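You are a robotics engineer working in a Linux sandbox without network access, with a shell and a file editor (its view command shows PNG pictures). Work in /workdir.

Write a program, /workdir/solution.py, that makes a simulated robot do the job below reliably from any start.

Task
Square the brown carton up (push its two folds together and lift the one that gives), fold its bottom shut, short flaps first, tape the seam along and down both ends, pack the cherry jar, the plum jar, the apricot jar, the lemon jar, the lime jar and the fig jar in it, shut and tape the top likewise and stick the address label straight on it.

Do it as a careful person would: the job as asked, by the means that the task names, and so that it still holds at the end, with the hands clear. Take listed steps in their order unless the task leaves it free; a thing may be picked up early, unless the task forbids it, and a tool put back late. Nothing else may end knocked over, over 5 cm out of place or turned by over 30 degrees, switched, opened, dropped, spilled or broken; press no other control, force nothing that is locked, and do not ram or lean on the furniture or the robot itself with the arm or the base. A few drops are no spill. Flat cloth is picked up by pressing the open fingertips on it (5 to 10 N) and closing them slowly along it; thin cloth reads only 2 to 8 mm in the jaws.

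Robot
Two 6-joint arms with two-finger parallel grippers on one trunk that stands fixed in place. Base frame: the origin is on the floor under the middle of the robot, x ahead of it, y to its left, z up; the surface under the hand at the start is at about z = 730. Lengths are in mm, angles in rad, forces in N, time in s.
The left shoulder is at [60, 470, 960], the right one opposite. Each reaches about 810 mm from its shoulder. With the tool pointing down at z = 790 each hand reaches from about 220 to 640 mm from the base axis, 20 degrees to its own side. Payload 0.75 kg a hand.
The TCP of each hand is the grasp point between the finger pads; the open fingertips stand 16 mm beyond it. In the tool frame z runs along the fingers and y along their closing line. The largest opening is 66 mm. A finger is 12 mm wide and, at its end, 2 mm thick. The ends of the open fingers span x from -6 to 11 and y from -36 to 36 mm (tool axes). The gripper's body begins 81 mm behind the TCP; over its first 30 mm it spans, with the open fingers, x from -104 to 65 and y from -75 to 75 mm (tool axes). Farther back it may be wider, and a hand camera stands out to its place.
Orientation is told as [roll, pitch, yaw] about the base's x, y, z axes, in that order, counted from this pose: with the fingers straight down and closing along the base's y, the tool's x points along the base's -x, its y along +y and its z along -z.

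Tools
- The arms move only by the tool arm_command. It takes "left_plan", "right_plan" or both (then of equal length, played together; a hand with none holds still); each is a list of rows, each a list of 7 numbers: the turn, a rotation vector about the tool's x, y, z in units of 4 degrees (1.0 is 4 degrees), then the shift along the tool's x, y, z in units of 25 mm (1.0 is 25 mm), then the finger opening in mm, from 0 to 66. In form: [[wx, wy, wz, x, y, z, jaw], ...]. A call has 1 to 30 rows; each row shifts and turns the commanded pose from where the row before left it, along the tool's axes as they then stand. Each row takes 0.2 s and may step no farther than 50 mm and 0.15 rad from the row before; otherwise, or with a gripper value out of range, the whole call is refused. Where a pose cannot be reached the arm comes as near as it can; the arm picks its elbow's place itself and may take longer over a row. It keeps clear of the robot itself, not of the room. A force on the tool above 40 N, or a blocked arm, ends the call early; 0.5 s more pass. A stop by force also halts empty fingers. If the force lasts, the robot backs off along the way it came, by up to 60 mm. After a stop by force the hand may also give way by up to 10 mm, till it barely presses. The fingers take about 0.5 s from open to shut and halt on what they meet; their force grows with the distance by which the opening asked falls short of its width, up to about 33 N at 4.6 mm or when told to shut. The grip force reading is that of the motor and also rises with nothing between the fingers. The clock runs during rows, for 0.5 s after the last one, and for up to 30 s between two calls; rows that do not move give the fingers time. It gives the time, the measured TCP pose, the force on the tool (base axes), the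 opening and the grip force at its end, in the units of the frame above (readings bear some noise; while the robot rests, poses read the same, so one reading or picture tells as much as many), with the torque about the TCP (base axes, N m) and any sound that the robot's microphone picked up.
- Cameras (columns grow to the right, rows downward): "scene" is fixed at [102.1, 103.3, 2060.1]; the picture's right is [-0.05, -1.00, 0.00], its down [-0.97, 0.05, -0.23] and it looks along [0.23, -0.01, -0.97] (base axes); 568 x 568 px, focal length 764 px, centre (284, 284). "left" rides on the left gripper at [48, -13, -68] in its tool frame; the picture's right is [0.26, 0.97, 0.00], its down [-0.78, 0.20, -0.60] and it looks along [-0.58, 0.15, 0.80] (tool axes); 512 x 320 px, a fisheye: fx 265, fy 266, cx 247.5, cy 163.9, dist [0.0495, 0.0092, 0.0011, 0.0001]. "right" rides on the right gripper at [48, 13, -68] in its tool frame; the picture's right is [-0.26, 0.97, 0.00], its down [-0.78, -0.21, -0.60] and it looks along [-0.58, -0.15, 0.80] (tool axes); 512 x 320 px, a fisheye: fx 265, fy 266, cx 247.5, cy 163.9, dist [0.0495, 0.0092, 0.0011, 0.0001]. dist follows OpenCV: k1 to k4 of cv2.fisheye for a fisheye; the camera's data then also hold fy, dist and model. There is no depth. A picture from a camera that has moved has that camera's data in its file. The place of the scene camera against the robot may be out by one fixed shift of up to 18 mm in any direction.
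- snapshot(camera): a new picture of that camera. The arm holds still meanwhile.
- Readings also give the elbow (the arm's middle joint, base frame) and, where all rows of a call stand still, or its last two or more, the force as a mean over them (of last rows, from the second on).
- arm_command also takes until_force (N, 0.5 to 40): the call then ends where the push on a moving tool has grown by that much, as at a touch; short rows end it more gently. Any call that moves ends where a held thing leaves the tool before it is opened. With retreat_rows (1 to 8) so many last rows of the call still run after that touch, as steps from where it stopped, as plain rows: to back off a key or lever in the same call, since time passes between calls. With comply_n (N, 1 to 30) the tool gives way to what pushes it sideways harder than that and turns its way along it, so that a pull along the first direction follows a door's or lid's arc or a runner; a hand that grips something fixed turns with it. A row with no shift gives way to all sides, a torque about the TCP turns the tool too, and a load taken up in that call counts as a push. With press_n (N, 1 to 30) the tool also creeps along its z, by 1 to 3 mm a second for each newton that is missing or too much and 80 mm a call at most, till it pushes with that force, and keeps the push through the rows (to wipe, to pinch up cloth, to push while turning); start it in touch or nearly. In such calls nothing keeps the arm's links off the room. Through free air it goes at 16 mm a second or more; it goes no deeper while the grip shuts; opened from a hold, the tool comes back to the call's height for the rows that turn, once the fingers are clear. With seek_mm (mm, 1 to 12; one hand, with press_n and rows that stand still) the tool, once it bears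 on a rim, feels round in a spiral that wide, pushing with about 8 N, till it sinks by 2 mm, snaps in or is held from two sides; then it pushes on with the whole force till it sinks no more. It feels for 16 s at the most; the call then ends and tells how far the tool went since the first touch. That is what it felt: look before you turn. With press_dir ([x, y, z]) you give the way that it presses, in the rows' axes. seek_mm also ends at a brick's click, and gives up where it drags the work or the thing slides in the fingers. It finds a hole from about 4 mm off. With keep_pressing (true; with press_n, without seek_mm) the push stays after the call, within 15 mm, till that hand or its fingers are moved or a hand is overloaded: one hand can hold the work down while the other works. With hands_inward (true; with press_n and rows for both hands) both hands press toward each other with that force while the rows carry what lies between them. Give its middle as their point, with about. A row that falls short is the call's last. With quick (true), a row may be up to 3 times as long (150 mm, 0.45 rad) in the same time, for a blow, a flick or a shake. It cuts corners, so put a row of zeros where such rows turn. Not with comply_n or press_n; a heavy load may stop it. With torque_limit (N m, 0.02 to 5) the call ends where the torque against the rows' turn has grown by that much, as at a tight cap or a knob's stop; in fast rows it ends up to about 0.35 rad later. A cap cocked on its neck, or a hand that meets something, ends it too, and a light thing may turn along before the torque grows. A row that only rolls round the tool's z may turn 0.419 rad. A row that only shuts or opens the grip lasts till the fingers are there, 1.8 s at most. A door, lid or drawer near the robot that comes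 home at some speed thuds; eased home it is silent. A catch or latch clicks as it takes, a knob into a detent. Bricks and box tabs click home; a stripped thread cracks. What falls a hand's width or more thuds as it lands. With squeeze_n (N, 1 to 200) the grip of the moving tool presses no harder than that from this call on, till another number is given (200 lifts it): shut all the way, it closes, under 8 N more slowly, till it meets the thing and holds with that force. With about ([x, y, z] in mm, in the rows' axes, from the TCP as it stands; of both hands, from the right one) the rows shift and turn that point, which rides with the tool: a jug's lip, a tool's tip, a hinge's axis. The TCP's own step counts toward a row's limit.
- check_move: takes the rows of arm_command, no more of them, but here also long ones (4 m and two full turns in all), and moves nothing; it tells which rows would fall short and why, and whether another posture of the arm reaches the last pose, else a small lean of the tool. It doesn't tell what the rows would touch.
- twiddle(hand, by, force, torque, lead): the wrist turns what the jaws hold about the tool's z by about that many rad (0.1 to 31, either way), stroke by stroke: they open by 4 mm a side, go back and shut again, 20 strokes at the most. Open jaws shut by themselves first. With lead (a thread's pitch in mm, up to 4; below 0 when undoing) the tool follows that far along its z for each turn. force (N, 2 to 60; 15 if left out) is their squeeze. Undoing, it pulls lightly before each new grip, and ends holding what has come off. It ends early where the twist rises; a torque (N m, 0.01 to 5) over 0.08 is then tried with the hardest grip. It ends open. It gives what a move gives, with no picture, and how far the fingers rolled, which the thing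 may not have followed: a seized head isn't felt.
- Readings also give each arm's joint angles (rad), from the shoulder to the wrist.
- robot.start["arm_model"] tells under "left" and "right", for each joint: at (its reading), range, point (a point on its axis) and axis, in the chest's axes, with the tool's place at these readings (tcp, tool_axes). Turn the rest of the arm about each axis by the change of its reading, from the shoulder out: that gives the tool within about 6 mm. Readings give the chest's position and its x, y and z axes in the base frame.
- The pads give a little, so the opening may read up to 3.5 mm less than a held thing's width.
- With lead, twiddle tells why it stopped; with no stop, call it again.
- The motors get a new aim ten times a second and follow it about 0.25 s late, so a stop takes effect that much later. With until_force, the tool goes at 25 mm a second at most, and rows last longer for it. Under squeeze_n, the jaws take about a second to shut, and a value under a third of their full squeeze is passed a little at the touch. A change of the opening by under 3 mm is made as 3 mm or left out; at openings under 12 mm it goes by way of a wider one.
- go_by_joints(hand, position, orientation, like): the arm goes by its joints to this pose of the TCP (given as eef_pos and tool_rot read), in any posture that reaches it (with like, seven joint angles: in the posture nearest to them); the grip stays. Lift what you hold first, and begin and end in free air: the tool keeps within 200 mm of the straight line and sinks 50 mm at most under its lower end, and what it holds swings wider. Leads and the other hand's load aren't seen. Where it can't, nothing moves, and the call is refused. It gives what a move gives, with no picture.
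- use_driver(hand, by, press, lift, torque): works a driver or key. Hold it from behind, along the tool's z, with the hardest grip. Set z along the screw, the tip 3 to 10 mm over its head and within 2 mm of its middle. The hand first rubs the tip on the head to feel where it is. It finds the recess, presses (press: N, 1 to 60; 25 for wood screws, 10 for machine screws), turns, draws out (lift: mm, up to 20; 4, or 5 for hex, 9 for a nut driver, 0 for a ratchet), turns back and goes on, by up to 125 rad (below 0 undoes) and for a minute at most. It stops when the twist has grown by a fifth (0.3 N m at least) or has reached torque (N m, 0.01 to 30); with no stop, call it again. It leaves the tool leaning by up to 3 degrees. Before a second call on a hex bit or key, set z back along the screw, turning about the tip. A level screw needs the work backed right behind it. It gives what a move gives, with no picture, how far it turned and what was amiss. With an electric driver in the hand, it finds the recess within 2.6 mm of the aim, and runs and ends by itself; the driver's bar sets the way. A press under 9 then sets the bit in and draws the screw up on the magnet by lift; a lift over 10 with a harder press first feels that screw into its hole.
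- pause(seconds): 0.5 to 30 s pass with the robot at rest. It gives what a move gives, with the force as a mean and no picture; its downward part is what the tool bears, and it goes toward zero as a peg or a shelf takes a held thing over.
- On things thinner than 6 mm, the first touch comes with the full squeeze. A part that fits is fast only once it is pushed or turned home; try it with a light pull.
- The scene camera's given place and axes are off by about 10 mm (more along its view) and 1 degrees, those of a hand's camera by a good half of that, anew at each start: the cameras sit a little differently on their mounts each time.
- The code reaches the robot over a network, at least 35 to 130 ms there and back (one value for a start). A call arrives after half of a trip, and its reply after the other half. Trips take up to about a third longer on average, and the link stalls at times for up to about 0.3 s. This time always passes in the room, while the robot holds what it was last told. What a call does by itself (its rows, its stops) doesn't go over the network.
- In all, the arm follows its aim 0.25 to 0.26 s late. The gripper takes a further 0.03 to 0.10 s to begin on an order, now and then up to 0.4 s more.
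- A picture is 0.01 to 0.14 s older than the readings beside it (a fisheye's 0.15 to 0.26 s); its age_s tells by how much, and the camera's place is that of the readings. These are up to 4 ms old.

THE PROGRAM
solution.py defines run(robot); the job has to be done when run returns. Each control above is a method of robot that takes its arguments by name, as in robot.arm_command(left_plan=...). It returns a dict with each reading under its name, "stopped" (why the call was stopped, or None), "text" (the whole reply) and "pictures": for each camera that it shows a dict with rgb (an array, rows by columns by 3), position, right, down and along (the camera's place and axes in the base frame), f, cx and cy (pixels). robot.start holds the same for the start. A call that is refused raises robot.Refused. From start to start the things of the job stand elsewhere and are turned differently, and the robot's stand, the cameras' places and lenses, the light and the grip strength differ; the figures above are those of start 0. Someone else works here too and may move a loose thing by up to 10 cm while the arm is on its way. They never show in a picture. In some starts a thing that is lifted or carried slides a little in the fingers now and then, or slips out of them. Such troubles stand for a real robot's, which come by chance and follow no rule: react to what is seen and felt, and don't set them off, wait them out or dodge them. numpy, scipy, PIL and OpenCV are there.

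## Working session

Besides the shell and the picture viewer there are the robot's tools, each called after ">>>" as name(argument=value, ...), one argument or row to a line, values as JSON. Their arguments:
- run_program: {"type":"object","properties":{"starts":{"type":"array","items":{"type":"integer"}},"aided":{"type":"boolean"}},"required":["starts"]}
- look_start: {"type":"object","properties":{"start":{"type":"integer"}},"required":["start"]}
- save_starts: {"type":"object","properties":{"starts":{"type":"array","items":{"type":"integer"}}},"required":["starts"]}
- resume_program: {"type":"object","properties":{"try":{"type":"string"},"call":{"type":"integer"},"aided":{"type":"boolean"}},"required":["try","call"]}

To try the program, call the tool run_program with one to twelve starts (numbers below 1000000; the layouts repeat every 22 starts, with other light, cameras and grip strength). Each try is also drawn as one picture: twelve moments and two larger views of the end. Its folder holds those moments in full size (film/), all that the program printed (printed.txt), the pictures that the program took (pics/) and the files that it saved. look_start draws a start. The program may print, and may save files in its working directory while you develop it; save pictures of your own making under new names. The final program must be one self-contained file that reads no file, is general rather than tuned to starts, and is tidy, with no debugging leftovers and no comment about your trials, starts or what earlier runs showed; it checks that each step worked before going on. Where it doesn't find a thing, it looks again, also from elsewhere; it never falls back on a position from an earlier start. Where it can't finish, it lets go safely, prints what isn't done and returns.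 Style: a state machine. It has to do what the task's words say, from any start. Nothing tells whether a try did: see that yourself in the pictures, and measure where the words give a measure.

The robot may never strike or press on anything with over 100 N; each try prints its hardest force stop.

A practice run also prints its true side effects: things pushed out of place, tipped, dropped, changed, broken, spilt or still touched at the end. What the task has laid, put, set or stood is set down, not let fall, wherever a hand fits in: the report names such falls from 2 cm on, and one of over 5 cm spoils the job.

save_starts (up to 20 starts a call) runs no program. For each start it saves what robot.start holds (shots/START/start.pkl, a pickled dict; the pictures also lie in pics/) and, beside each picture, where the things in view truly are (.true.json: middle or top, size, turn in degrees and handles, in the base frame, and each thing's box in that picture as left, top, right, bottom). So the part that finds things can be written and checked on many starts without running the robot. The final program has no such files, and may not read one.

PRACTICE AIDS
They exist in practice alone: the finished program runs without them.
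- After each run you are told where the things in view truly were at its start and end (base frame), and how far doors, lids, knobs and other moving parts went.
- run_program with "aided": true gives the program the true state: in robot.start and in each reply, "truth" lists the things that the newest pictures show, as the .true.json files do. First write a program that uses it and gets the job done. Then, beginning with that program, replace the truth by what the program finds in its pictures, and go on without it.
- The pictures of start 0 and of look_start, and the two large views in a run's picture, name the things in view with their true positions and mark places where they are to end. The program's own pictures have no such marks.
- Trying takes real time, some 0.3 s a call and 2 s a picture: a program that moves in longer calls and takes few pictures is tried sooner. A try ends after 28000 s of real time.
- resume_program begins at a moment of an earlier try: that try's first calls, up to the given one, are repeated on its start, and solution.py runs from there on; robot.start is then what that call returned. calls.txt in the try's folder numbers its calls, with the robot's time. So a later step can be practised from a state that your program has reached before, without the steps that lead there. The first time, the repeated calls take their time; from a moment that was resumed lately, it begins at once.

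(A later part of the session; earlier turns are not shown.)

```bash
cd /workdir; grep -v '^     #' runs/104_start139/log.txt | grep -n -E "^(fetch_gun|aim_gun|return_gun|recover|hold_shut|tape |check_tape)|TROUBLE|\] (gun|grip|at handle|pinched|down)" | sed -n 8,60p | cut -c1-190; echo; grep -v '^     #' runs/104_start137/log.txt | grep -B6 -A10 "gun has moved" | cut -c1-190; cat src/e_gun.py
```

```text
65:  [376] gun [606,433,757] -1 err[5.8,-0.8,-1.7][-0.0,0.0,-1.1]
66:  [396] at handle L e[-2,-2,-3] 0d F[-4,0,2] g56 S[344,37,38,-1,84,50,81,49]
67:  [397] pinched 22.4 L e[-1,-2,-2] 1d F[-4,0,5] g22 S[344,37,38,-1,84,50,81,49]
69:TROUBLE fetch_gun a move was cut short: stopped in row 7 (left hand): the held thing left the tool; the commanded pose is now the measured one [2103, 398, 411, 436]
71:recover @248
73:fetch_gun @261
74:  [437] gun [569,395,757] -10 err[6.4,0.7,-1.6][-0.0,0.0,-0.8]
75:TROUBLE fetch_gun the tape gun has moved [2090]
77:recover @274
79:fetch_gun @284
80:  [468] gun [569,396,758] -10 err[7.0,1.4,-0.8][-0.0,-0.0,-0.5]
81:TROUBLE fetch_gun the tape gun has moved [2090]
83:recover @297
85:fetch_gun @307
86:  [500] gun [569,396,758] -10 err[6.4,1.2,-1.4][-0.0,0.0,-0.7]
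87:TROUBLE fetch_gun the tape gun has moved [2090]
89:recover @319
91:fetch_gun @329
92:  [531] gun [569,396,758] -10 err[6.8,1.1,-1.1][-0.0,0.0,-0.8]
93:  [551] at handle L e[-1,0,0] 1d F[-4,-1,3] g56 S[343,37,38,-1,84,49,81,49]
94:  [552] pinched 21.8 L e[-1,2,0] 0d F[-3,1,7] g22 S[343,37,38,-1,84,49,81,49]
95:  [557] grip [142,31,118] droop 42 err[8.4,2.2,-22.9][-0.0,6.7,0.0]
96:aim_gun @353
97:  [570] grip [137,33,121] droop 44 err[-0.1,-1.1,4.5][-0.0,0.3,-0.1]
99:hold_shut @359
102:tape @366
105:  [586] grip [134,35,124] droop 45 err[1.2,-2.3,0.6][-0.0,1.1,-0.3]
117:  [601] grip [128,33,133] droop 49 err[0.3,-3.5,-2.2][0.0,1.9,-0.9]
135:  [628] grip [131,34,130] droop 47 err[-1.5,1.6,-2.2][0.0,0.3,0.1]
148:return_gun @408
149:  [664] down L e[3,0,2] 1d F[-4,-1,1] g22 S[342,39,38,0,84,49,81,49] roller[436,136,-157] h178 ax[1,57]
150:check_tape @415
156:  [702] down L e[2,-2,4] 1d F[-8,10,10] g48 R e[5,-4,2] 1d F[0,-15,4] g49 L[336,150,12,90] t[1.0,0.01,0.0]
161:  [724] down L e[3,0,4] 1d F[-8,12,10] g48 R e[2,-2,4] 0d F[-1,-15,5] g48 S[380,86,13,0,84,1,81,1] t[-0.0,-0.0,843.55]
165:  [749] pinched 2.3 L e[0,-1,-1] 0d F[-1,2,6] g2 S[381,85,13,0,1,1,0,1] t[-0.0,-0.01,843.19]
213:TROUBLE pack the lemon jar is not in the hand [2338, 1700, 1712]
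215:recover @695
245:  [1295] pinched 2.6 L e[0,-1,0] 1d F[-4,4,1] g3 S[347,-7,48,0,79,-40,79,-42] t[0.0,-0.0,843.3]
255:  [1352] down L e[1,-4,10] 2d F[0,2,12] g0 R e[0,-4,3] 1d F[2,4,-3] g40 S[373,32,40,0,90,90,90,-41] t[-0.0,-0.0,843.27]
263:fetch_gun @894
264:  [1409] gun [609,412,758] -8 err[7.0,0.6,-1.0][-0.0,0.0,-0.7]
265:  [1431] at handle L e[-1,1,0] 0d F[-4,0,3] g56 S[373,32,40,0,87,52,87,49] t[-0.01,-0.0,843.07]
266:  [1432] pinched 21.8 L e[0,0,0] 1d F[-4,2,2] g22 S[559,100,0,0,87,52,87,49] t[0.0,0.0,843.33]
267:  [1437] grip [139,31,118] droop 42 err[7.7,2.6,-5.2][-0.0,0.8,0.4]
268:aim_gun @919
269:  [1450] grip [137,34,118] droop 43 err[0.9,-1.6,-1.2][0.0,2.0,-0.4]
271:hold_shut @925
274:tape @933
277:  [1466] grip [136,34,119] droop 44 err[1.8,-2.0,-2.4][0.0,2.1,-0.6]
289:  [1483] grip [131,34,127] droop 47 err[1.1,-0.8,-2.3][0.0,2.1,-0.2]
307:  [1509] grip [132,33,126] droop 46 err[-1.3,1.6,-7.0][-0.0,1.5,-0.1]
320:return_gun @978
321:  [1546] down L e[3,-1,1] 1d F[-4,0,2] g22 S[373,32,40,0,90,52,90,49] t[-0.0,-0.0,843.0] roller[419,146,-87] h178 ax[1,57]

  [1407] pair L e[-1,-3,11] 1d F[-6,7,20] g0 R e[1,1,15] 2d F[-4,-3,11] g0 S[367,41,37,0,90,90,90,90] t[-0.0,0.01,843.09]
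  [1410] pair L e[-2,1,-1] 1d F[4,-5,-2] g0 R e[-1,-1,-2] 0d F[-2,0,-3] g0 S[367,41,37,0,87,52,87,51] t[-0.0,0.01,843.09]
  [1411] pair L e[-1,-2,1] 0d F[0,0,-3] g0 R e[0,-1,-2] 1d F[-1,0,-3] g0 S[367,41,37,0,87,52,87,51] t[-0.0,0.01,843.09]
  [1418] look 882-888 [0.98] S[366,41,37,0,87,52,87,50] err[-0.6,0.2,0.2,0.0,-0.1,-0.1,-0.3,-0.5]
fetch_gun @888
  [1433] gun [626,389,757] -8 err[-1.7,1.1,-1.5][-0.0,0.0,-0.0]
TROUBLE fetch_gun the tape gun has moved [2090]
  [1433] at L e[-2,0,-1] 1d F[0,-1,1] g56 S[367,43,36,0,87,52,87,50] t[-0.01,0.0,842.86]
recover @898
  [1448] look 902-908 [0.98] S[367,41,37,0,87,52,87,50] err[0.2,0.4,0.2,0.0,-0.1,-0.1,-0.3,-0.5]
fetch_gun @908
  [1469] gun [625,391,757] -8 err[-2.4,2.4,-1.5][-0.0,0.0,0.3]
  [1477] at handle L e[0,0,-3] 0d F[-5,-1,2] g56 S[367,43,36,0,87,52,87,50] t[-0.01,0.0,842.86]
  [1478] pinched 22.3 L e[1,0,-3] 1d F[-6,2,4] g22 S[367,43,36,0,87,52,87,50] t[-0.01,0.0,842.86]
  [1483] grip [144,32,108] droop 39 err[-0.5,4.9,0.1][0.0,0.1,1.6]
aim_gun @931
  [1497] grip [142,35,108] droop 40 err[-1.0,1.3,-3.3][-0.0,1.0,0.1]


# ---------------------------------------------------------------- the tape gun
# Its frame is in the roller's middle: x away from the handle, y to the side of the roll, z along the roller.


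def gun_grip(droop):
    """The gun's pose in the tool's axes when it hangs so far from square to the fingers."""
    return pose(-4 * Z, turn(Y, -droop) @ turn(X, 180)) @ pose([182, -32, 0])


GUN_GRASP = inv(gun_grip(35))  # slanted, so that the gun's weight can turn it but little before its handle meets the hand
GUN_BALLS = np.array([[0, 0, 0, 28], [-20, 25, 0, 28], [-106, 58, 0, 58], [-200, 32, 0, 20], [-280, 32, 0, 20]], float)


def gun_load(grip):
    return np.column_stack([apply(grip, GUN_BALLS[:, :3]), GUN_BALLS[:, 3]])


GRIP_YIELD = 2.5  # degrees for each N m
SIDE_YIELD, LOW_SAG = 4.0, 4.0  # the loaded arm leaves the roller so far to its side, and so much lower on the upright carton's near end
BY_WALL, ON_TOP = 120.5, 14.5  # the roller's middle when it touches an end wall or the top
# The stages of taping: the roller's place along the seam and its height, the gun's slant, and the force on the roller.
# The roller would stick at the carton's edges, so at each of them it leaves the carton and lands anew.
ROLLER_WAY = {'to near end': [(-160, 40, 95, 0, 0), (-129, -50, 95, 0, 0)],
              'near end': [(-BY_WALL, -50, 95, -12, 0), (-BY_WALL, -27, 95, -12, 0), (-BY_WALL, -8, 95, -12, 0)],
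              'to top': [(-126, 4, 95, 0, 0), (-126, 16, 95, 0, 0), (-116, 30, 92, 0, 0), (-95, 24, 92, 0, 0)],
              'first half': [(-95, ON_TOP, 92, 0, 1), (-93, ON_TOP, 92, 0, 7), (-70, ON_TOP, 92, 0, 9), (-10, ON_TOP, 86, 0, 10)],
              'second half': [(50, ON_TOP, 83, 0, 11), (102, ON_TOP, 80, 0, 11)],
              'to far end': [(112, 24, 76, 0, 0), (128, 20, 62, 0, 0), (132, 4, 46, 0, 0), (128, -7, 36, 0, 0)],
              'far end': [(BY_WALL, -8, 36, 12, 0), (BY_WALL, -28, 36, 12, 0), (BY_WALL, -50, 36, 12, 0)],
              'cut': [(BY_WALL, -50, 56, 12, 0), (BY_WALL, -50, 62, 12, 0)],
              'away': [(142, -42, 56, 0, 0), (140, 35, 60, 0, 0)]}

HANDLE = ((CORNERS * (58, 4, 9))[:, None] + 7 * BALL).reshape(-1, 3) + (-228, 32, 0)
ROLL_MIDDLE = vec(-104.5, 60.5, 0)
ROLL_FACE = ROLL_MIDDLE + 55 * CIRCLE + 23.7 * Z
ROLL = np.vstack([ROLL_FACE, ROLL_FACE * (1, 1, -1)])
GUN_LEVEL = TABLE + 29


def gun_edges(view, gun, reach):
    """Points on the gun's outlines, their outward directions, how many pixels farther out an edge lies, and how clear it is."""
    red, green, _ = np.moveaxis(view.colours, -1, 0)
    tints, redness = np.dstack([np.sqrt(view.colours), warmth(view.colours)]), np.minimum((red - green) / (red + green + 0.03), 0.3)
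    offsets, beside_handle, found = np.linspace(-reach, reach, 4 * reach + 1), view.draw([apply(gun, HANDLE)]) == 0, []
    for solid, image, free in ((ROLL, tints, beside_handle), (ROLL_FACE, tints, beside_handle), (HANDLE, redness, True)):
        points, outward = view.outline(apply(gun, solid))
        pixels = view.project(points)[:, None] + outward[:, None] * offsets[:, None]
        seen = sample(np.uint8(view.shown & free), pixels, cv2.BORDER_CONSTANT).all(1)
        slope = np.linalg.norm(np.gradient(np.atleast_3d(sample(image, pixels)), axis=1), axis=-1)
        slope = cv2.GaussianBlur(slope, (5, 3), 1.0) * np.exp(-0.5 * (offsets / reach) ** 2)
        found.append([part[seen] for part in (points, outward, offsets[slope.argmax(1)], np.minimum(slope.max(1) / 0.01, 1))])
    return map(np.concatenate, zip(*found))


def trace_gun(view, guess, doubt):
    """Fit the gun's outlines near a guess that may be off by so many mm and degrees about its grip.

    Gives its pose and the share of the outlines that lies on edges.
    """
    grip, x = pose(GUN_GRASP[:3, 3]), np.zeros(6)

    def placed(values):
        return guess @ grip @ pose(values[:3] * doubt[:3], spin(np.radians(values[3:] * doubt[3:]))) @ inv(grip)

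    for reach in (20, 12, 8, 5, 4, 3):
        points, outward, miss, clear = gun_edges(view, placed(x), reach)
        moved = [view.project(apply(placed(x + way / 100) @ inv(placed(x)), points)) for way in np.eye(6)]
        slopes, step = np.column_stack([100 * ((pixels - view.project(points)) * outward).sum(1) for pixels in moved]), np.zeros(6)
        for width in np.maximum(reach / 4 * 0.8 ** np.arange(12), 1):
            weight = clear / (1 + ((miss - slopes @ step) / width) ** 2) ** 2 / width ** 2 / 10
            step = np.linalg.solve(slopes.T * weight @ slopes + np.eye(6), slopes.T * weight @ miss - x)
        x = x + step
    return placed(x), np.sum(clear * (np.abs(miss - slopes @ step) < 1.5)) / max(len(miss), 40)


def held_gun(picture, hand, last):
    """The gun's pose in the axes of the hand whose own picture shows it, or None. It is likely to be near its last one."""
    view = View(picture, apply(hand @ last, [-175, 32, 16]), 75, 0.4)
    guesses = [last] + [shifted(gun_grip(droop), off * X) for droop in (35, 42, 49, 56) for off in (0, 9)]
    fits = [trace_gun(view, hand @ guess, vec(6, 2, 5, 1, 8, 3)) for guess in guesses]
    gun, share = max(fits, key=lambda fit: fit[1] - 0.008 * apart(fit[0], hand @ last)[1])
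    return inv(hand) @ gun if share > 0.68 else None


def spot_gun(picture):
    """The pose of the gun where it lies on the table, or None: an orange ring with a red middle, and a red handle."""
    step = 4.0
    colours, shown, points = plan_view(picture, (150, -300), (800, 900), GUN_LEVEL + 20, step)
    red, green, blue = np.moveaxis(colours, -1, 0)
    hue, warm = (green - blue) / (np.abs(red - blue) + 0.01), shown & (warmth(colours) > 0.2)
    is_red, is_orange = (np.float32(warm & mask) for mask in (hue < 0.22, (hue > 0.26) & (hue < 0.8)))
    radius = step * np.hypot(*np.mgrid[-14:15, -14:15])
    hub, ring = (mask / np.float32(mask.sum()) for mask in (radius < 35, (radius > 41) & (radius < 54)))
    score = np.minimum(cv2.filter2D(is_red, -1, hub), cv2.filter2D(is_orange, -1, ring))
    middle, line = points[np.unravel_index(score.argmax(), score.shape)], np.linspace((-290, 32, 0), (-170, 32, 0), 20)
    poses = [pose(middle - 20 * Z, turn(Z, yaw)) @ pose(-ROLL_MIDDLE) for yaw in range(0, 360, 3)]
    reds = sample(cv2.blur(is_red, (5, 5)), np.array([(apply(T, line) - points[0, 0])[:, 1::-1] / step for T in poses])).mean(1)
    if score.max() < 0.45 or reds.max() < 0.4:
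        return None
    guess = poses[reds.argmax()]
    gun, share = trace_gun(View(picture, apply(guess, [-170, 45, 0]), 170, 0.9), guess, vec(10, 10, 2, 0.3, 0.3, 4))
    return gun if share > 0.5 else None
```

```bash
cd /workdir; cat dev/dry_stubs.py; cat dev/harness.py; sed -n '/^class Arm/,$p' src/a_core.py
```

```text
def bare_spots(picture):
    self = JOB; lo = {21: -125, 3: -225, 14: -225}.get(st, -275); out = []; B = feeder_blocks(self.label)
    for x in range(260, 610, 15):
        for y in range(lo, 400, 15):
            p = vec(x, y, LID_LEVEL)
            if min(b.distance(p) for b in B) > 44 and self.carton.block().distance(vec(x, y, 735)) > 44: out.append(p)
    return out
def spot_label(picture):
    t = true_things(st).get('address label', {'centre': [600, -100, 805], 'yaw': -90}); return None if G.state == 'lay_label' else pose(t['centre'], turn(Z, t['yaw'] + 90))
def trace_label(picture, label): return label
def spot_carton(picture, guess): return Lying(*DRY_FLAT)
def spot_gun(picture): return pose([550, 459, 755])
def held_gun(*a): return gun_grip(38 + 17 * (st % 2))
Job.spot_jar = lambda self, picture, name: self.jars.get(name, vec(560, -200, LID_LEVEL))
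Rig.picture = lambda self, camera: None
_grip = Rig.grip
def _g(self, side, jaw, hold=0):
    _grip(self, side, (47 if self.state in ('make_room', 'pack', 'draw_near') and 'take_jar' in [f.name for f in traceback.extract_stack()] else 22 if self.state == 'fetch_gun' else 2) if jaw == 0 else jaw, hold)
Rig.grip = _g
Rig.touch_down = lambda self, *sides, reach=0: [6] * len(sides)
_spans = iter(range(10 ** 6, 0, -20)); Folds.span = lambda self, rig: next(_spans)
_roll = Job.roll
def _r(self, *a, **k): _roll(self, *a, **k); return Counter(rip=3, snap=int(a[0][0][2] == 56))
Job.roll = _r
_sj = Job.set_jar
def _sj2(self, side, path, jaw):
    R.moves = getattr(R, 'moves', 0) + 1; _sj(self, side, path, jaw)
Job.set_jar = _sj2
def fit_carton(pictures, guess, hinges, clutter): return guess, 1.0


# ---- dev only
import pickle, sys, types, base64, traceback, time as _time
SLOW = 200
np.set_printoptions(precision=2, suppress=True, linewidth=170)
DRY = False
import builtins
def _log(*a):
    if DRY: return builtins.print(*a)
    with open('log.txt', 'a') as f: builtins.print(*a, file=f)
_M = types.ModuleType('sol'); sys.modules['sol'] = _M; _mod = Rig.__module__
for _n, _c in list(globals().items()):
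    if isinstance(_c, type) and _c.__module__ == _mod and _n[0] != '_' and _n not in dir(__import__('builtins')): _c.__module__ = 'sol'; setattr(_M, _n, _c)
_call = Rig.call
def _logged(self, name, **a):
    self.n = getattr(self, 'n', 0) + 1
    w0 = _time.time(); t0 = getattr(self, 'time', 0); r = _call(self, name, **a); self.wall = _time.time() - w0
    if not DRY and name != 'snapshot' and self.wall > 6 + 6 * (r.get('time', t0) - t0):
        _log(f"  SLOW #{self.n} {self.wall:.0f} s for {r.get('time', t0) - t0:.1f}"); self.slow = getattr(self, 'slow', 0) + self.wall
        if self.slow > SLOW: raise _Stop
    if 'truth' in r: self.truth = {t['name'].replace('brown carton ', ''): t for t in r['truth']}; self.recent = {**(getattr(self, 'recent', {}) if name == 'snapshot' else {}), **self.truth}
    if 'time' in r: self.time = r['time']
    if 'left_force' in r: self.F = {s: r[s + '_force'] for s in SIDE}
    odd = [l[:150] for l in r['text'].split('\n') if l and not l.startswith(('left_', 'right_', 'chest', 'time', 'left joints allow', 'right joints allow', 'hardest press', 'stops so far'))]
    if odd and name not in ('snapshot', 'go_by_joints'): _log('  note:', odd)
    if name == 'arm_command' and not DRY:
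        for s in SIDE:
            if s + '_plan' in a:
                m = self[s]; q = nearest_posture(s, m.sent, m.angles)
                if q is not None: _log(f"     #{self.n} {s[0]} n{len(a[s + '_plan'])} lag{_ints((m.sent - m.told)[:3, 3])} {apart(m.sent, m.told)[1]:.0f}d dq{np.round(np.degrees(q - m.angles), 1).tolist()} F{_ints(r[s + '_force'])} g{m.gap:.1f}".replace(', ', ','))
    return r
Rig.call = _logged
_pic = Rig.picture
def _picture(self, camera):
    p = _pic(self, camera)
    if not DRY:
        pickle.dump(dict(pic=p.__dict__.copy(), truth=getattr(self, 'truth', None), q={s: self[s].q for s in SIDE}, state=getattr(self, 'state', None), fix=getattr(self, 'fix', None),
                         expect=getattr(self, 'expected', None)), open(f'p_{self.n:03d}_{camera}.pkl', 'wb'))
    return p
Rig.picture = _picture
def _ints(v): return np.round(v).astype(int).tolist()
def true_tube(g):
    t = g.truth; th = getattr(g, 'th', 90.0 if getattr(g, 'expected', 'S')[0] != 'Lying' else g.expected[1][3])
    for k in ('left wall', 'right wall'):
        if k in t: th = t[k]['now']
    if 'back wall' in t: th = 180 - t['back wall']['now']
    g.th = th; d = vec(-cos(th), sin(th), 0) * 75; u = 105 * X
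    P = {'back wall': d, 'left wall': u, 'right wall': -u}
    for e, s in (('bottom', -1), ('top', 1)):
        P[f'front {e} flap'] = -d + Z * 56 * s; P[f'back {e} flap'] = d + Z * 56 * s
        P[f'left {e} flap'] = u + Z * 52 * s; P[f'right {e} flap'] = -u + Z * 52 * s
    A = [p for k, p in P.items() if k in t]; B = [t[k]['pivot'] if 'flap' in k else t[k]['centre'] for k in P if k in t]
    if 'inside' in t: A.append(-d + vec(0, 75, -50)); B.append(t['inside']['top'])
    if len(A) < 3: return None
    A = np.array(A); B = np.array(B, float); U, _, V = np.linalg.svd((B - B.mean(0)).T @ (A - A.mean(0)))
    R = U @ np.diag([1, 1, np.linalg.det(U @ V)]) @ V
    return g.fix @ pose(B.mean(0) - R @ A.mean(0), R), th, P
def true_carton(g, guess):
    r = true_tube(g)
    if r is None: return guess
    C, th, P = r
    if abs(C[2, 2]) < 0.7:
        p = apply(C, P['front top flap'] * (1, 1, 0)); L = Lying(p[0], p[1], heading(C[:3, 2]), th); L.tilt = C[2, :3]
        return L
    end = 'top' if C[2, 2] > 0 else 'bottom'; ref = guess.yaw if isinstance(guess, Standing) else 40
    yaw = ref + wrap(heading(C[:3, 0]) - ref, 180); flaps = list(guess.flaps) if isinstance(guess, Standing) else [0] * 4
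    for k, p in P.items():
        if end in k and k in g.truth: flaps[round((heading(C[:3, :3] @ (p * (1, 1, 0))) - yaw) / 90) % 4] = g.truth[k]['now']
    S = Standing(*C[:2, 3], yaw, wrap(heading(C[:3, :3] @ P['back wall']) - yaw - 90, 180), *flaps, rim=guess.rim if isinstance(guess, Standing) else C[2, 3] + 56); S.tilt = vec(*C[2, :2], C[2, 3] + 56)
    return S
def _show(c): return f"{type(c).__name__[0]}{_ints(c.values)}" + (f" t{np.round(c.tilt, 2).tolist()}" if hasattr(c, 'tilt') else '')
def _err(T, G):
    if T is None or G is None: return ' err ?'
    E = inv(T) @ G; return f" err{np.round(E[:3, 3], 1).tolist()}{np.round(np.degrees(rotvec(E[:3, :3])), 1).tolist()}"
def true_label(g):
    t = g.truth.get('address label')
    return None if not t else g.fix @ pose(t['centre'], turn(Z, t['yaw'] + 90))
def _note(self, tag, T=None):
    if DRY: return
    g = self.rig; t = f"  [{getattr(g, 'time', 0):.0f}] {tag}"; aided = hasattr(g, 'fix')
    if tag == 'seen': return
    if tag.startswith('agreement'): self.said = tag[10:]; return
    if tag == 'gun': return _log((t + (f" {_ints(T[:3, 3])} {heading(T[:3, 0]):.0f}" if T is not None else ' none') + (_err(true_gun(g, np.eye(3)), T) if aided else '')).replace(', ', ','))
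    if tag == 'grip':
        A = forward('left', g['left'].q)
        if T is not None: t += f" {_ints(T[:3, 3])} droop {-math.degrees(rotvec(T[:3, :3] @ turn(X, 180))[1]):.0f}" + (_err(true_gun(g, (A @ T)[:3, :3]), A @ T) if aided else '')
        return _log(t.replace(', ', ','))
    if tag.startswith('label'):
        if aided and T is None and true_label(g) is not None: L = inv(true_carton(g, self.carton).T) @ true_label(g); t += f" true {_ints(L[:3, 3])} {heading(L[:3, 0]):.0f} {g.truth['address label']}"
        return _log((t + (_err(true_label(g), T) if aided and T is not None else '')).replace(', ', ','))
    for s in SIDE:
        m = g[s]; A = m.at
        if np.abs(m.goal - PARK).max() > 0.06: t += f" {s[0].upper()} e{_ints(A[:3,3]-m.aimed[:3,3])} {apart(A,m.aimed)[1]:.0f}d F{_ints(g.F[s])} g{m.gap:.0f}"
    if aided and self.carton is not None: t += ' ' + _show(true_carton(g, self.carton))
    if aided and self.gun_grip is not None and 'red tape gun' in g.truth:
        B = inv(true_carton(g, self.carton).T) @ true_gun(g, g['left'].at[:3, :3] @ self.gun_grip[:3, :3]); t += f" roller{_ints(B[:3, 3])} h{math.degrees(math.atan2(-B[2, 0], -B[0, 0])):.0f} ax{_ints(57 * B[[0, 2], 2])}"
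    _log(t.replace(', ', ','))
Job.note = _note
_expect = Job.expect
def _expect2(self, c): _expect(self, c); self.rig.expected = (type(c).__name__, c.values, getattr(c, 'rim', None))
Job.expect = _expect2
_look = Job.look
def _shadow_look(self, expected, *hinges):
    g = self.rig; self.said = '?'; trouble = pictures = None; n0 = getattr(g, 'n', 0)
    if DRY:
        self.expect(expected); g.peek(middle_of(expected)); g.park(); return []
    if hasattr(g, 'truth') and not hasattr(g, 'fix'):
        d = np.array([self.jars[k] - g.first[k + ' jar']['centre'] for k in self.jars if k + ' jar' in g.first]); g.fix = pose([*np.median(d, 0)[:2], 0]); _log('  fix', g.fix[:2, 3], 'spread', d[:, :2].std(0))
    try: pictures = _look(self, expected, *hinges)
    except Trouble as e:
        if self.said == '?': raise
        trouble = e
    t = f"  [{g.time:.0f}] look {n0}-{g.n} {self.said} {_show(self.carton)}"
    if hasattr(g, 'fix'):
        keep = g.truth; g.truth = g.recent; true = true_carton(g, self.carton); g.truth = keep
        if true is not self.carton:
            same = type(true) is type(self.carton); e = self.carton.values - true.values if same else None
            t += f" err{np.round(e, 1).tolist()}" if same else ' TRUE ' + _show(true)
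            if SHADOW and (trouble or not same or np.abs(e[:3]).max() > 6 or np.abs(e[3:]).max() > 10): self.expect(true); t += ' SUBST'; trouble = None; pictures = pictures or []
    _log(t.replace(', ', ','))
    if trouble: raise trouble
    return pictures
Job.look = _shadow_look
def _dump(job, state):
    g = job.rig; keep = g.robot, g.reading; g.robot = g.reading = None
    sc = job.scene; job.scene = None; pickle.dump((job, state), open(f'ck_{g.n:03d}_{state}.pkl', 'wb')); g.robot, g.reading = keep; job.scene = sc
class _Stop(Exception): pass
_step = Job.step
def _step2(self, state):
    global RESUMED
    g = self.rig
    if RESUMED:
        state, RESUMED = RESUMED, None; self.visits.clear(); self.tries = 0
        if state in ('make_room', 'pack', 'draw_near'): self.glance()
    if STOP and state == STOP.split(':')[0] and (':' not in STOP or self.seams == int(STOP[-1])) or state == 'recover' and sum(n for (s, _), n in self.visits.items() if s == 'recover') > TROUBLES: raise _Stop
    if not DRY and hasattr(g, 'n'): _dump(self, state)
    g.state = state; _log(f"{state} @{getattr(g, 'n', 0)}")
    try: return _step(self, state)
    except (Trouble, ValueError) as e:
        _log('TROUBLE', state, str(e)[:150], [f.lineno for f in traceback.extract_tb(sys.exc_info()[2])][2:]); self.note('at')
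        if not DRY: g.picture('scene')
        raise
Job.step = _step2
RESUMED = None
def run(robot):
    global RESUMED
    if RESUME:
        job, state = pickle.loads(base64.b64decode(RESUME)); job.rig.robot = robot; job.rig.reading = robot.start; RESUMED = FIRST or state
        for a in job.rig.arms.values(): a.read(robot.start)
    else: job = Job(robot)
    if 'truth' in robot.start and not RESUME: job.rig.first = {t['name']: t for t in robot.start['truth']}
    try: job.work()
    except _Stop: print('stopped', job.rig.state)
def true_gun(g, guess):
    t = g.truth.get('red tape gun')
    if not t: return None
    c = np.array(t['centre']); h = np.array(t['handles'][0]); yaw = math.radians(t['yaw'])
    def res(w):
        R = guess @ spin(w)
        return [*(R @ vec(-93.4, -18.3, 0) - (h - c)), 100 * (math.acos(np.clip(R[2, 2], -1, 1)) - math.radians(t['tilt'])), 100 * (R[1, 0] * math.cos(yaw) - R[0, 0] * math.sin(yaw)), *(w * (300 if len(g.loads['left']) else 0.5, 0.5, 0.5))]
    R = guess @ spin(least_squares(res, np.full(3, 1e-3)).x)
    return g.fix @ pose(c + R @ vec(141.5, -50.5, 0), R)
_travel = Traveller.travel
def _tr(self, jaw=None, **goals):
    _travel(self, jaw, **goals)
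    for s in goals:
        if np.abs(self[s].q - self[s].goal).max() > 0.1: _log('  OFF', s, self[s].q, self[s].goal)
Traveller.travel = _tr
class Arm:
    """What is known of one arm. Its angles are the true ones: the readings plus an offset."""

    def __init__(self, side, reading):
        self.side, self.offset, self.mount = side, np.zeros(6), np.eye(4)
        self.jaw = reading[side + '_finger_gap']
        self.read(reading)
        self.restart()

    def read(self, reading):
        roll, pitch, yaw = reading[self.side + '_tool_rot']
        self.told = pose(reading[self.side + '_eef_pos'], roll_z(yaw) @ pitch_y(pitch) @ spin(X * roll) @ DOWN)
        self.angles = np.delete(reading[self.side + '_joint angles'], 2)
        self.gap, self.force = reading[self.side + '_finger_gap'], vec(*reading[self.side + '_force'])

    def restart(self):
        """Take the present pose as the commanded one."""
        self.sent, self.goal = self.told, self.q
        self.way, self.trim, self.push, self.bearing = np.zeros(6), np.zeros(6), np.zeros(3), np.zeros(3)

    @property
    def q(self):
        return self.angles + self.offset

    @property
    def at(self):
        return self.corrected(self.told, self.angles)

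    @property
    def aimed(self):
        return forward(self.side, self.goal)

    def corrected(self, told, angles):
        return told @ inv(forward(self.side, angles)) @ forward(self.side, angles + self.offset)

    def follow_wrist(self):
        """A wrist that came near straight may have gone on bent the other way."""
        if np.abs(self.goal - self.q).max() > 1.5:
            self.goal, self.trim = nearest_posture(self.side, self.aimed, self.q), np.zeros(6)

    def note_way(self, change):
        self.way = np.clip(self.way + change / np.maximum(0.004, PLAY / 4), -1, 1)

    def command_for(self, q, push):
        """The pose to send so that the joints come to q and the tool's bearing point pushes with that force."""
        self.note_way(q - self.goal)
        self.goal = q
        lever = forward(self.side, q)[:3, :3] @ self.bearing / 1000
        strain = jacobian(self.side, q).T @ np.append(push, cross(lever, push)) / STIFFNESS
        return forward(self.side, q - self.offset + self.trim + PLAY * self.way - SAG + strain)


class Rig:
    """Moves the two arms to true poses, and takes pictures with true camera places."""

    def __init__(self, robot):
        self.robot, self.reading = robot, robot.start
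        self.arms = {side: Arm(side, robot.start) for side in SIDE}
        self.scene_shift = np.eye(4)
        self.heard, self.still = Counter(), True
        self.unsure = set()  # the arms whose commanded pose is known only roughly, since a stop

    def __getitem__(self, side):
        return self.arms[side]

    def call(self, name, **arguments):
        try:
            self.reading = getattr(self.robot, name)(**arguments)
        except self.robot.Refused as refusal:
            raise Trouble(f'{name} was refused: {refusal}') from refusal
        self.still = name == 'pause' or self.still and name == 'snapshot'
        if 'left_eef_pos' in self.reading:
            for arm in self.arms.values():
                arm.read(self.reading)
        self.heard.update({sound for sound in ('rip', 'snap') for line in self.reading['text'].split('\n')
                           if line.startswith('heard') and sound in line})
        return self.reading

    def picture(self, camera):
        if not self.still and camera != 'scene':
            self.call('pause', seconds=0.5)
        picture = Picture(camera, self.call('snapshot', camera=camera)['pictures'][camera])
        picture.angles = None if camera == 'scene' else self[camera].angles
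        self.place(picture)
        return picture

    def place(self, picture):
        if picture.camera == 'scene':
            picture.T = picture.told @ self.scene_shift
        else:
            arm = self[picture.camera]
            picture.T = forward(arm.side, picture.angles + arm.offset) @ MOUNT[arm.side] @ arm.mount

    def move(self, mm=40.0, deg=7.0, jaw=None, push=None, hold=0, **paths):
        """Take one hand or both in straight lines through poses, at mm and deg a row at the most."""
        paths = {side: [path] if isinstance(path, np.ndarray) else list(path) for side, path in paths.items()}
        legs = max(map(len, paths.values()))
        poses = {side: [self[side].aimed] for side in paths}
        for leg in range(legs):
            ends = {side: path[min(leg, len(path) - 1)] for side, path in paths.items()}
            n = max(steps(poses[side][-1], ends[side], mm, deg) for side in paths)
            for side in paths:
                poses[side] += between(poses[side][-1], ends[side], n)
        tracks, row = {side: [self[side].goal] for side in paths}, 1
        while row < len(poses[side]):
            ahead = {side: nearest_posture(side, poses[side][row], tracks[side][-1]) for side in paths}
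            for side, q in ahead.items():
                if q is None or margin(side, q - self[side].offset) < 0.02:
                    raise OutOfReach(f'the {side} hand cannot reach {np.round(poses[side][row][:3, 3])}')
            if any(hasty(tracks[side][-1], q) and steps(*poses[side][row - 1:row + 1], 1, 0.3) > 1 for side, q in ahead.items()):
                for P in poses.values():
                    P.insert(row, blend(P[row - 1], P[row], 0.5))
                continue
            tracks, row = {side: tracks[side] + [q] for side, q in ahead.items()}, row + 1
        self.play({side: track[1:] for side, track in tracks.items()}, jaw, push, hold)

    def play(self, tracks, jaw=None, push=None, hold=0):
        """Go through equally long lists of postures; the push changes evenly on the way."""
        poses = {}
        for side, track in tracks.items():
            arm = self[side]
            pushes = np.linspace(arm.push, self.pick(push, side, arm.push), len(track) + 1)[1:]
            poses[side] = [arm.command_for(q, force) for q, force in zip(track, pushes)]
            poses[side] += poses[side][-1:] * hold
            arm.push, arm.jaw = pushes[-1], self.pick(jaw, side, arm.jaw)
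        ahead = [dict(zip(poses, stop)) for stop in zip(*poses.values())]
        while ahead:
            ahead = self.send(ahead)
        for side in tracks:
            self[side].follow_wrist()

    def send(self, stops):
        """Make one call's worth of the way through the stops, each a pose for every hand that moves. Gives the stops that are left."""
        rows = [{side: self[side].sent for side in stops[0]}]
        for stop in stops:
            n = max(steps(rows[-1][side], T, 49, 8.5) for side, T in stop.items())
            rows += [{side: blend(rows[-1][side], T, (i + 1) / n) for side, T in stop.items()} for i in range(n)]
        plans = {side + '_plan': [self.row(side, A[side], B[side]) for A, B in zip(rows, rows[1:31])] for side in stops[0]}
        unsure, self.unsure = self.unsure, set(SIDE)
        reply = self.call('arm_command', **plans)
        if not reply['stopped'] and 'short by' not in reply['text']:
            self.unsure = unsure
            for side, T in rows[:31][-1].items():
                self[side].sent = T
            return rows[31:]
        slid = re.search(r'row (\d+) \((left|right) hand\): the held thing left', reply['stopped'] or '')
        if slid and self[slid[2]].jaw > 0:  # a flap has slid between fingers that were not meant to hold it
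            for side in (*stops[0], slid[2]):
                self[side].sent = self[side].told
            return rows[int(slid[1]):]
        for side in stops[0]:
            self[side].restart()
        raise Stopped(f"a move was cut short: {reply['stopped'] or 'out of reach'}")

    def row(self, side, A, B):
        D = inv(A) @ B
        return np.round([*np.degrees(rotvec(D[:3, :3])) / 4, *D[:3, 3] / 25, self[side].jaw], 6).tolist()

    @staticmethod
    def pick(value, side, default):
        value = value.get(side) if isinstance(value, dict) else value
        return default if value is None else value

    def grip(self, side, jaw, hold=0):
        self.play({side: [self[side].goal]}, jaw, None, hold)

    def settle(self, *sides, within=1.5):
        """In free air, trim the commands till the hands are where they are meant to be."""
        for _ in range(3):
            off = [side for side in sides if apart(self[side].at, self[side].aimed)[0] > within]
            if not off:
                return
            for side in off:
                arm = self[side]
                wanted, now = arm.aimed, arm.at
                miss = np.append((wanted - now)[:3, 3] / 1000, rotvec(wanted[:3, :3] @ now[:3, :3].T))
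                error = np.clip(np.linalg.lstsq(jacobian(side, arm.goal), miss, rcond=0.03)[0], -0.05, 0.05)
                error[np.abs(error) < 0.0015] = 0
                arm.trim = arm.trim + error
                arm.way = np.where(error == 0, arm.way, np.sign(error))
            self.play({side: [self[side].goal] for side in off})

    def touch_down(self, *sides, reach=7):
        """Creep on downward, in steps, till each hand sinks no more. Gives how far below its present aim each one rests."""
        start, met = {side: self[side].aimed[2, 3] for side in sides}, {}
        for _ in range(reach):
            before = {side: self[side].at[2, 3] for side in sides if side not in met}
            self.move(**{side: shifted(self[side].aimed, -3 * Z) for side in before}, hold=1)
            for side, height in before.items():
                now = self[side].at[2, 3]
                if height - now < 1.2 and now - self[side].aimed[2, 3] > 2:
                    met[side] = start[side] - now
            if len(met) == len(sides):
                return [met[side] for side in sides]
        raise Trouble('nothing was felt under the hand')

    def go_by_joints(self, side, q):
        arm = self[side]
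        T = forward(side, q - arm.offset)
        R = T[:3, :3] @ DOWN
        self.call('go_by_joints', hand=side, position=T[:3, 3].tolist(), like=np.insert(q - arm.offset, 2, 0).tolist(),
                  orientation=[math.atan2(R[2, 1], R[2, 2]), -math.asin(np.clip(R[2, 0], -1, 1)), math.atan2(R[1, 0], R[0, 0])])
        arm.restart()
        self.unsure.discard(side)
```

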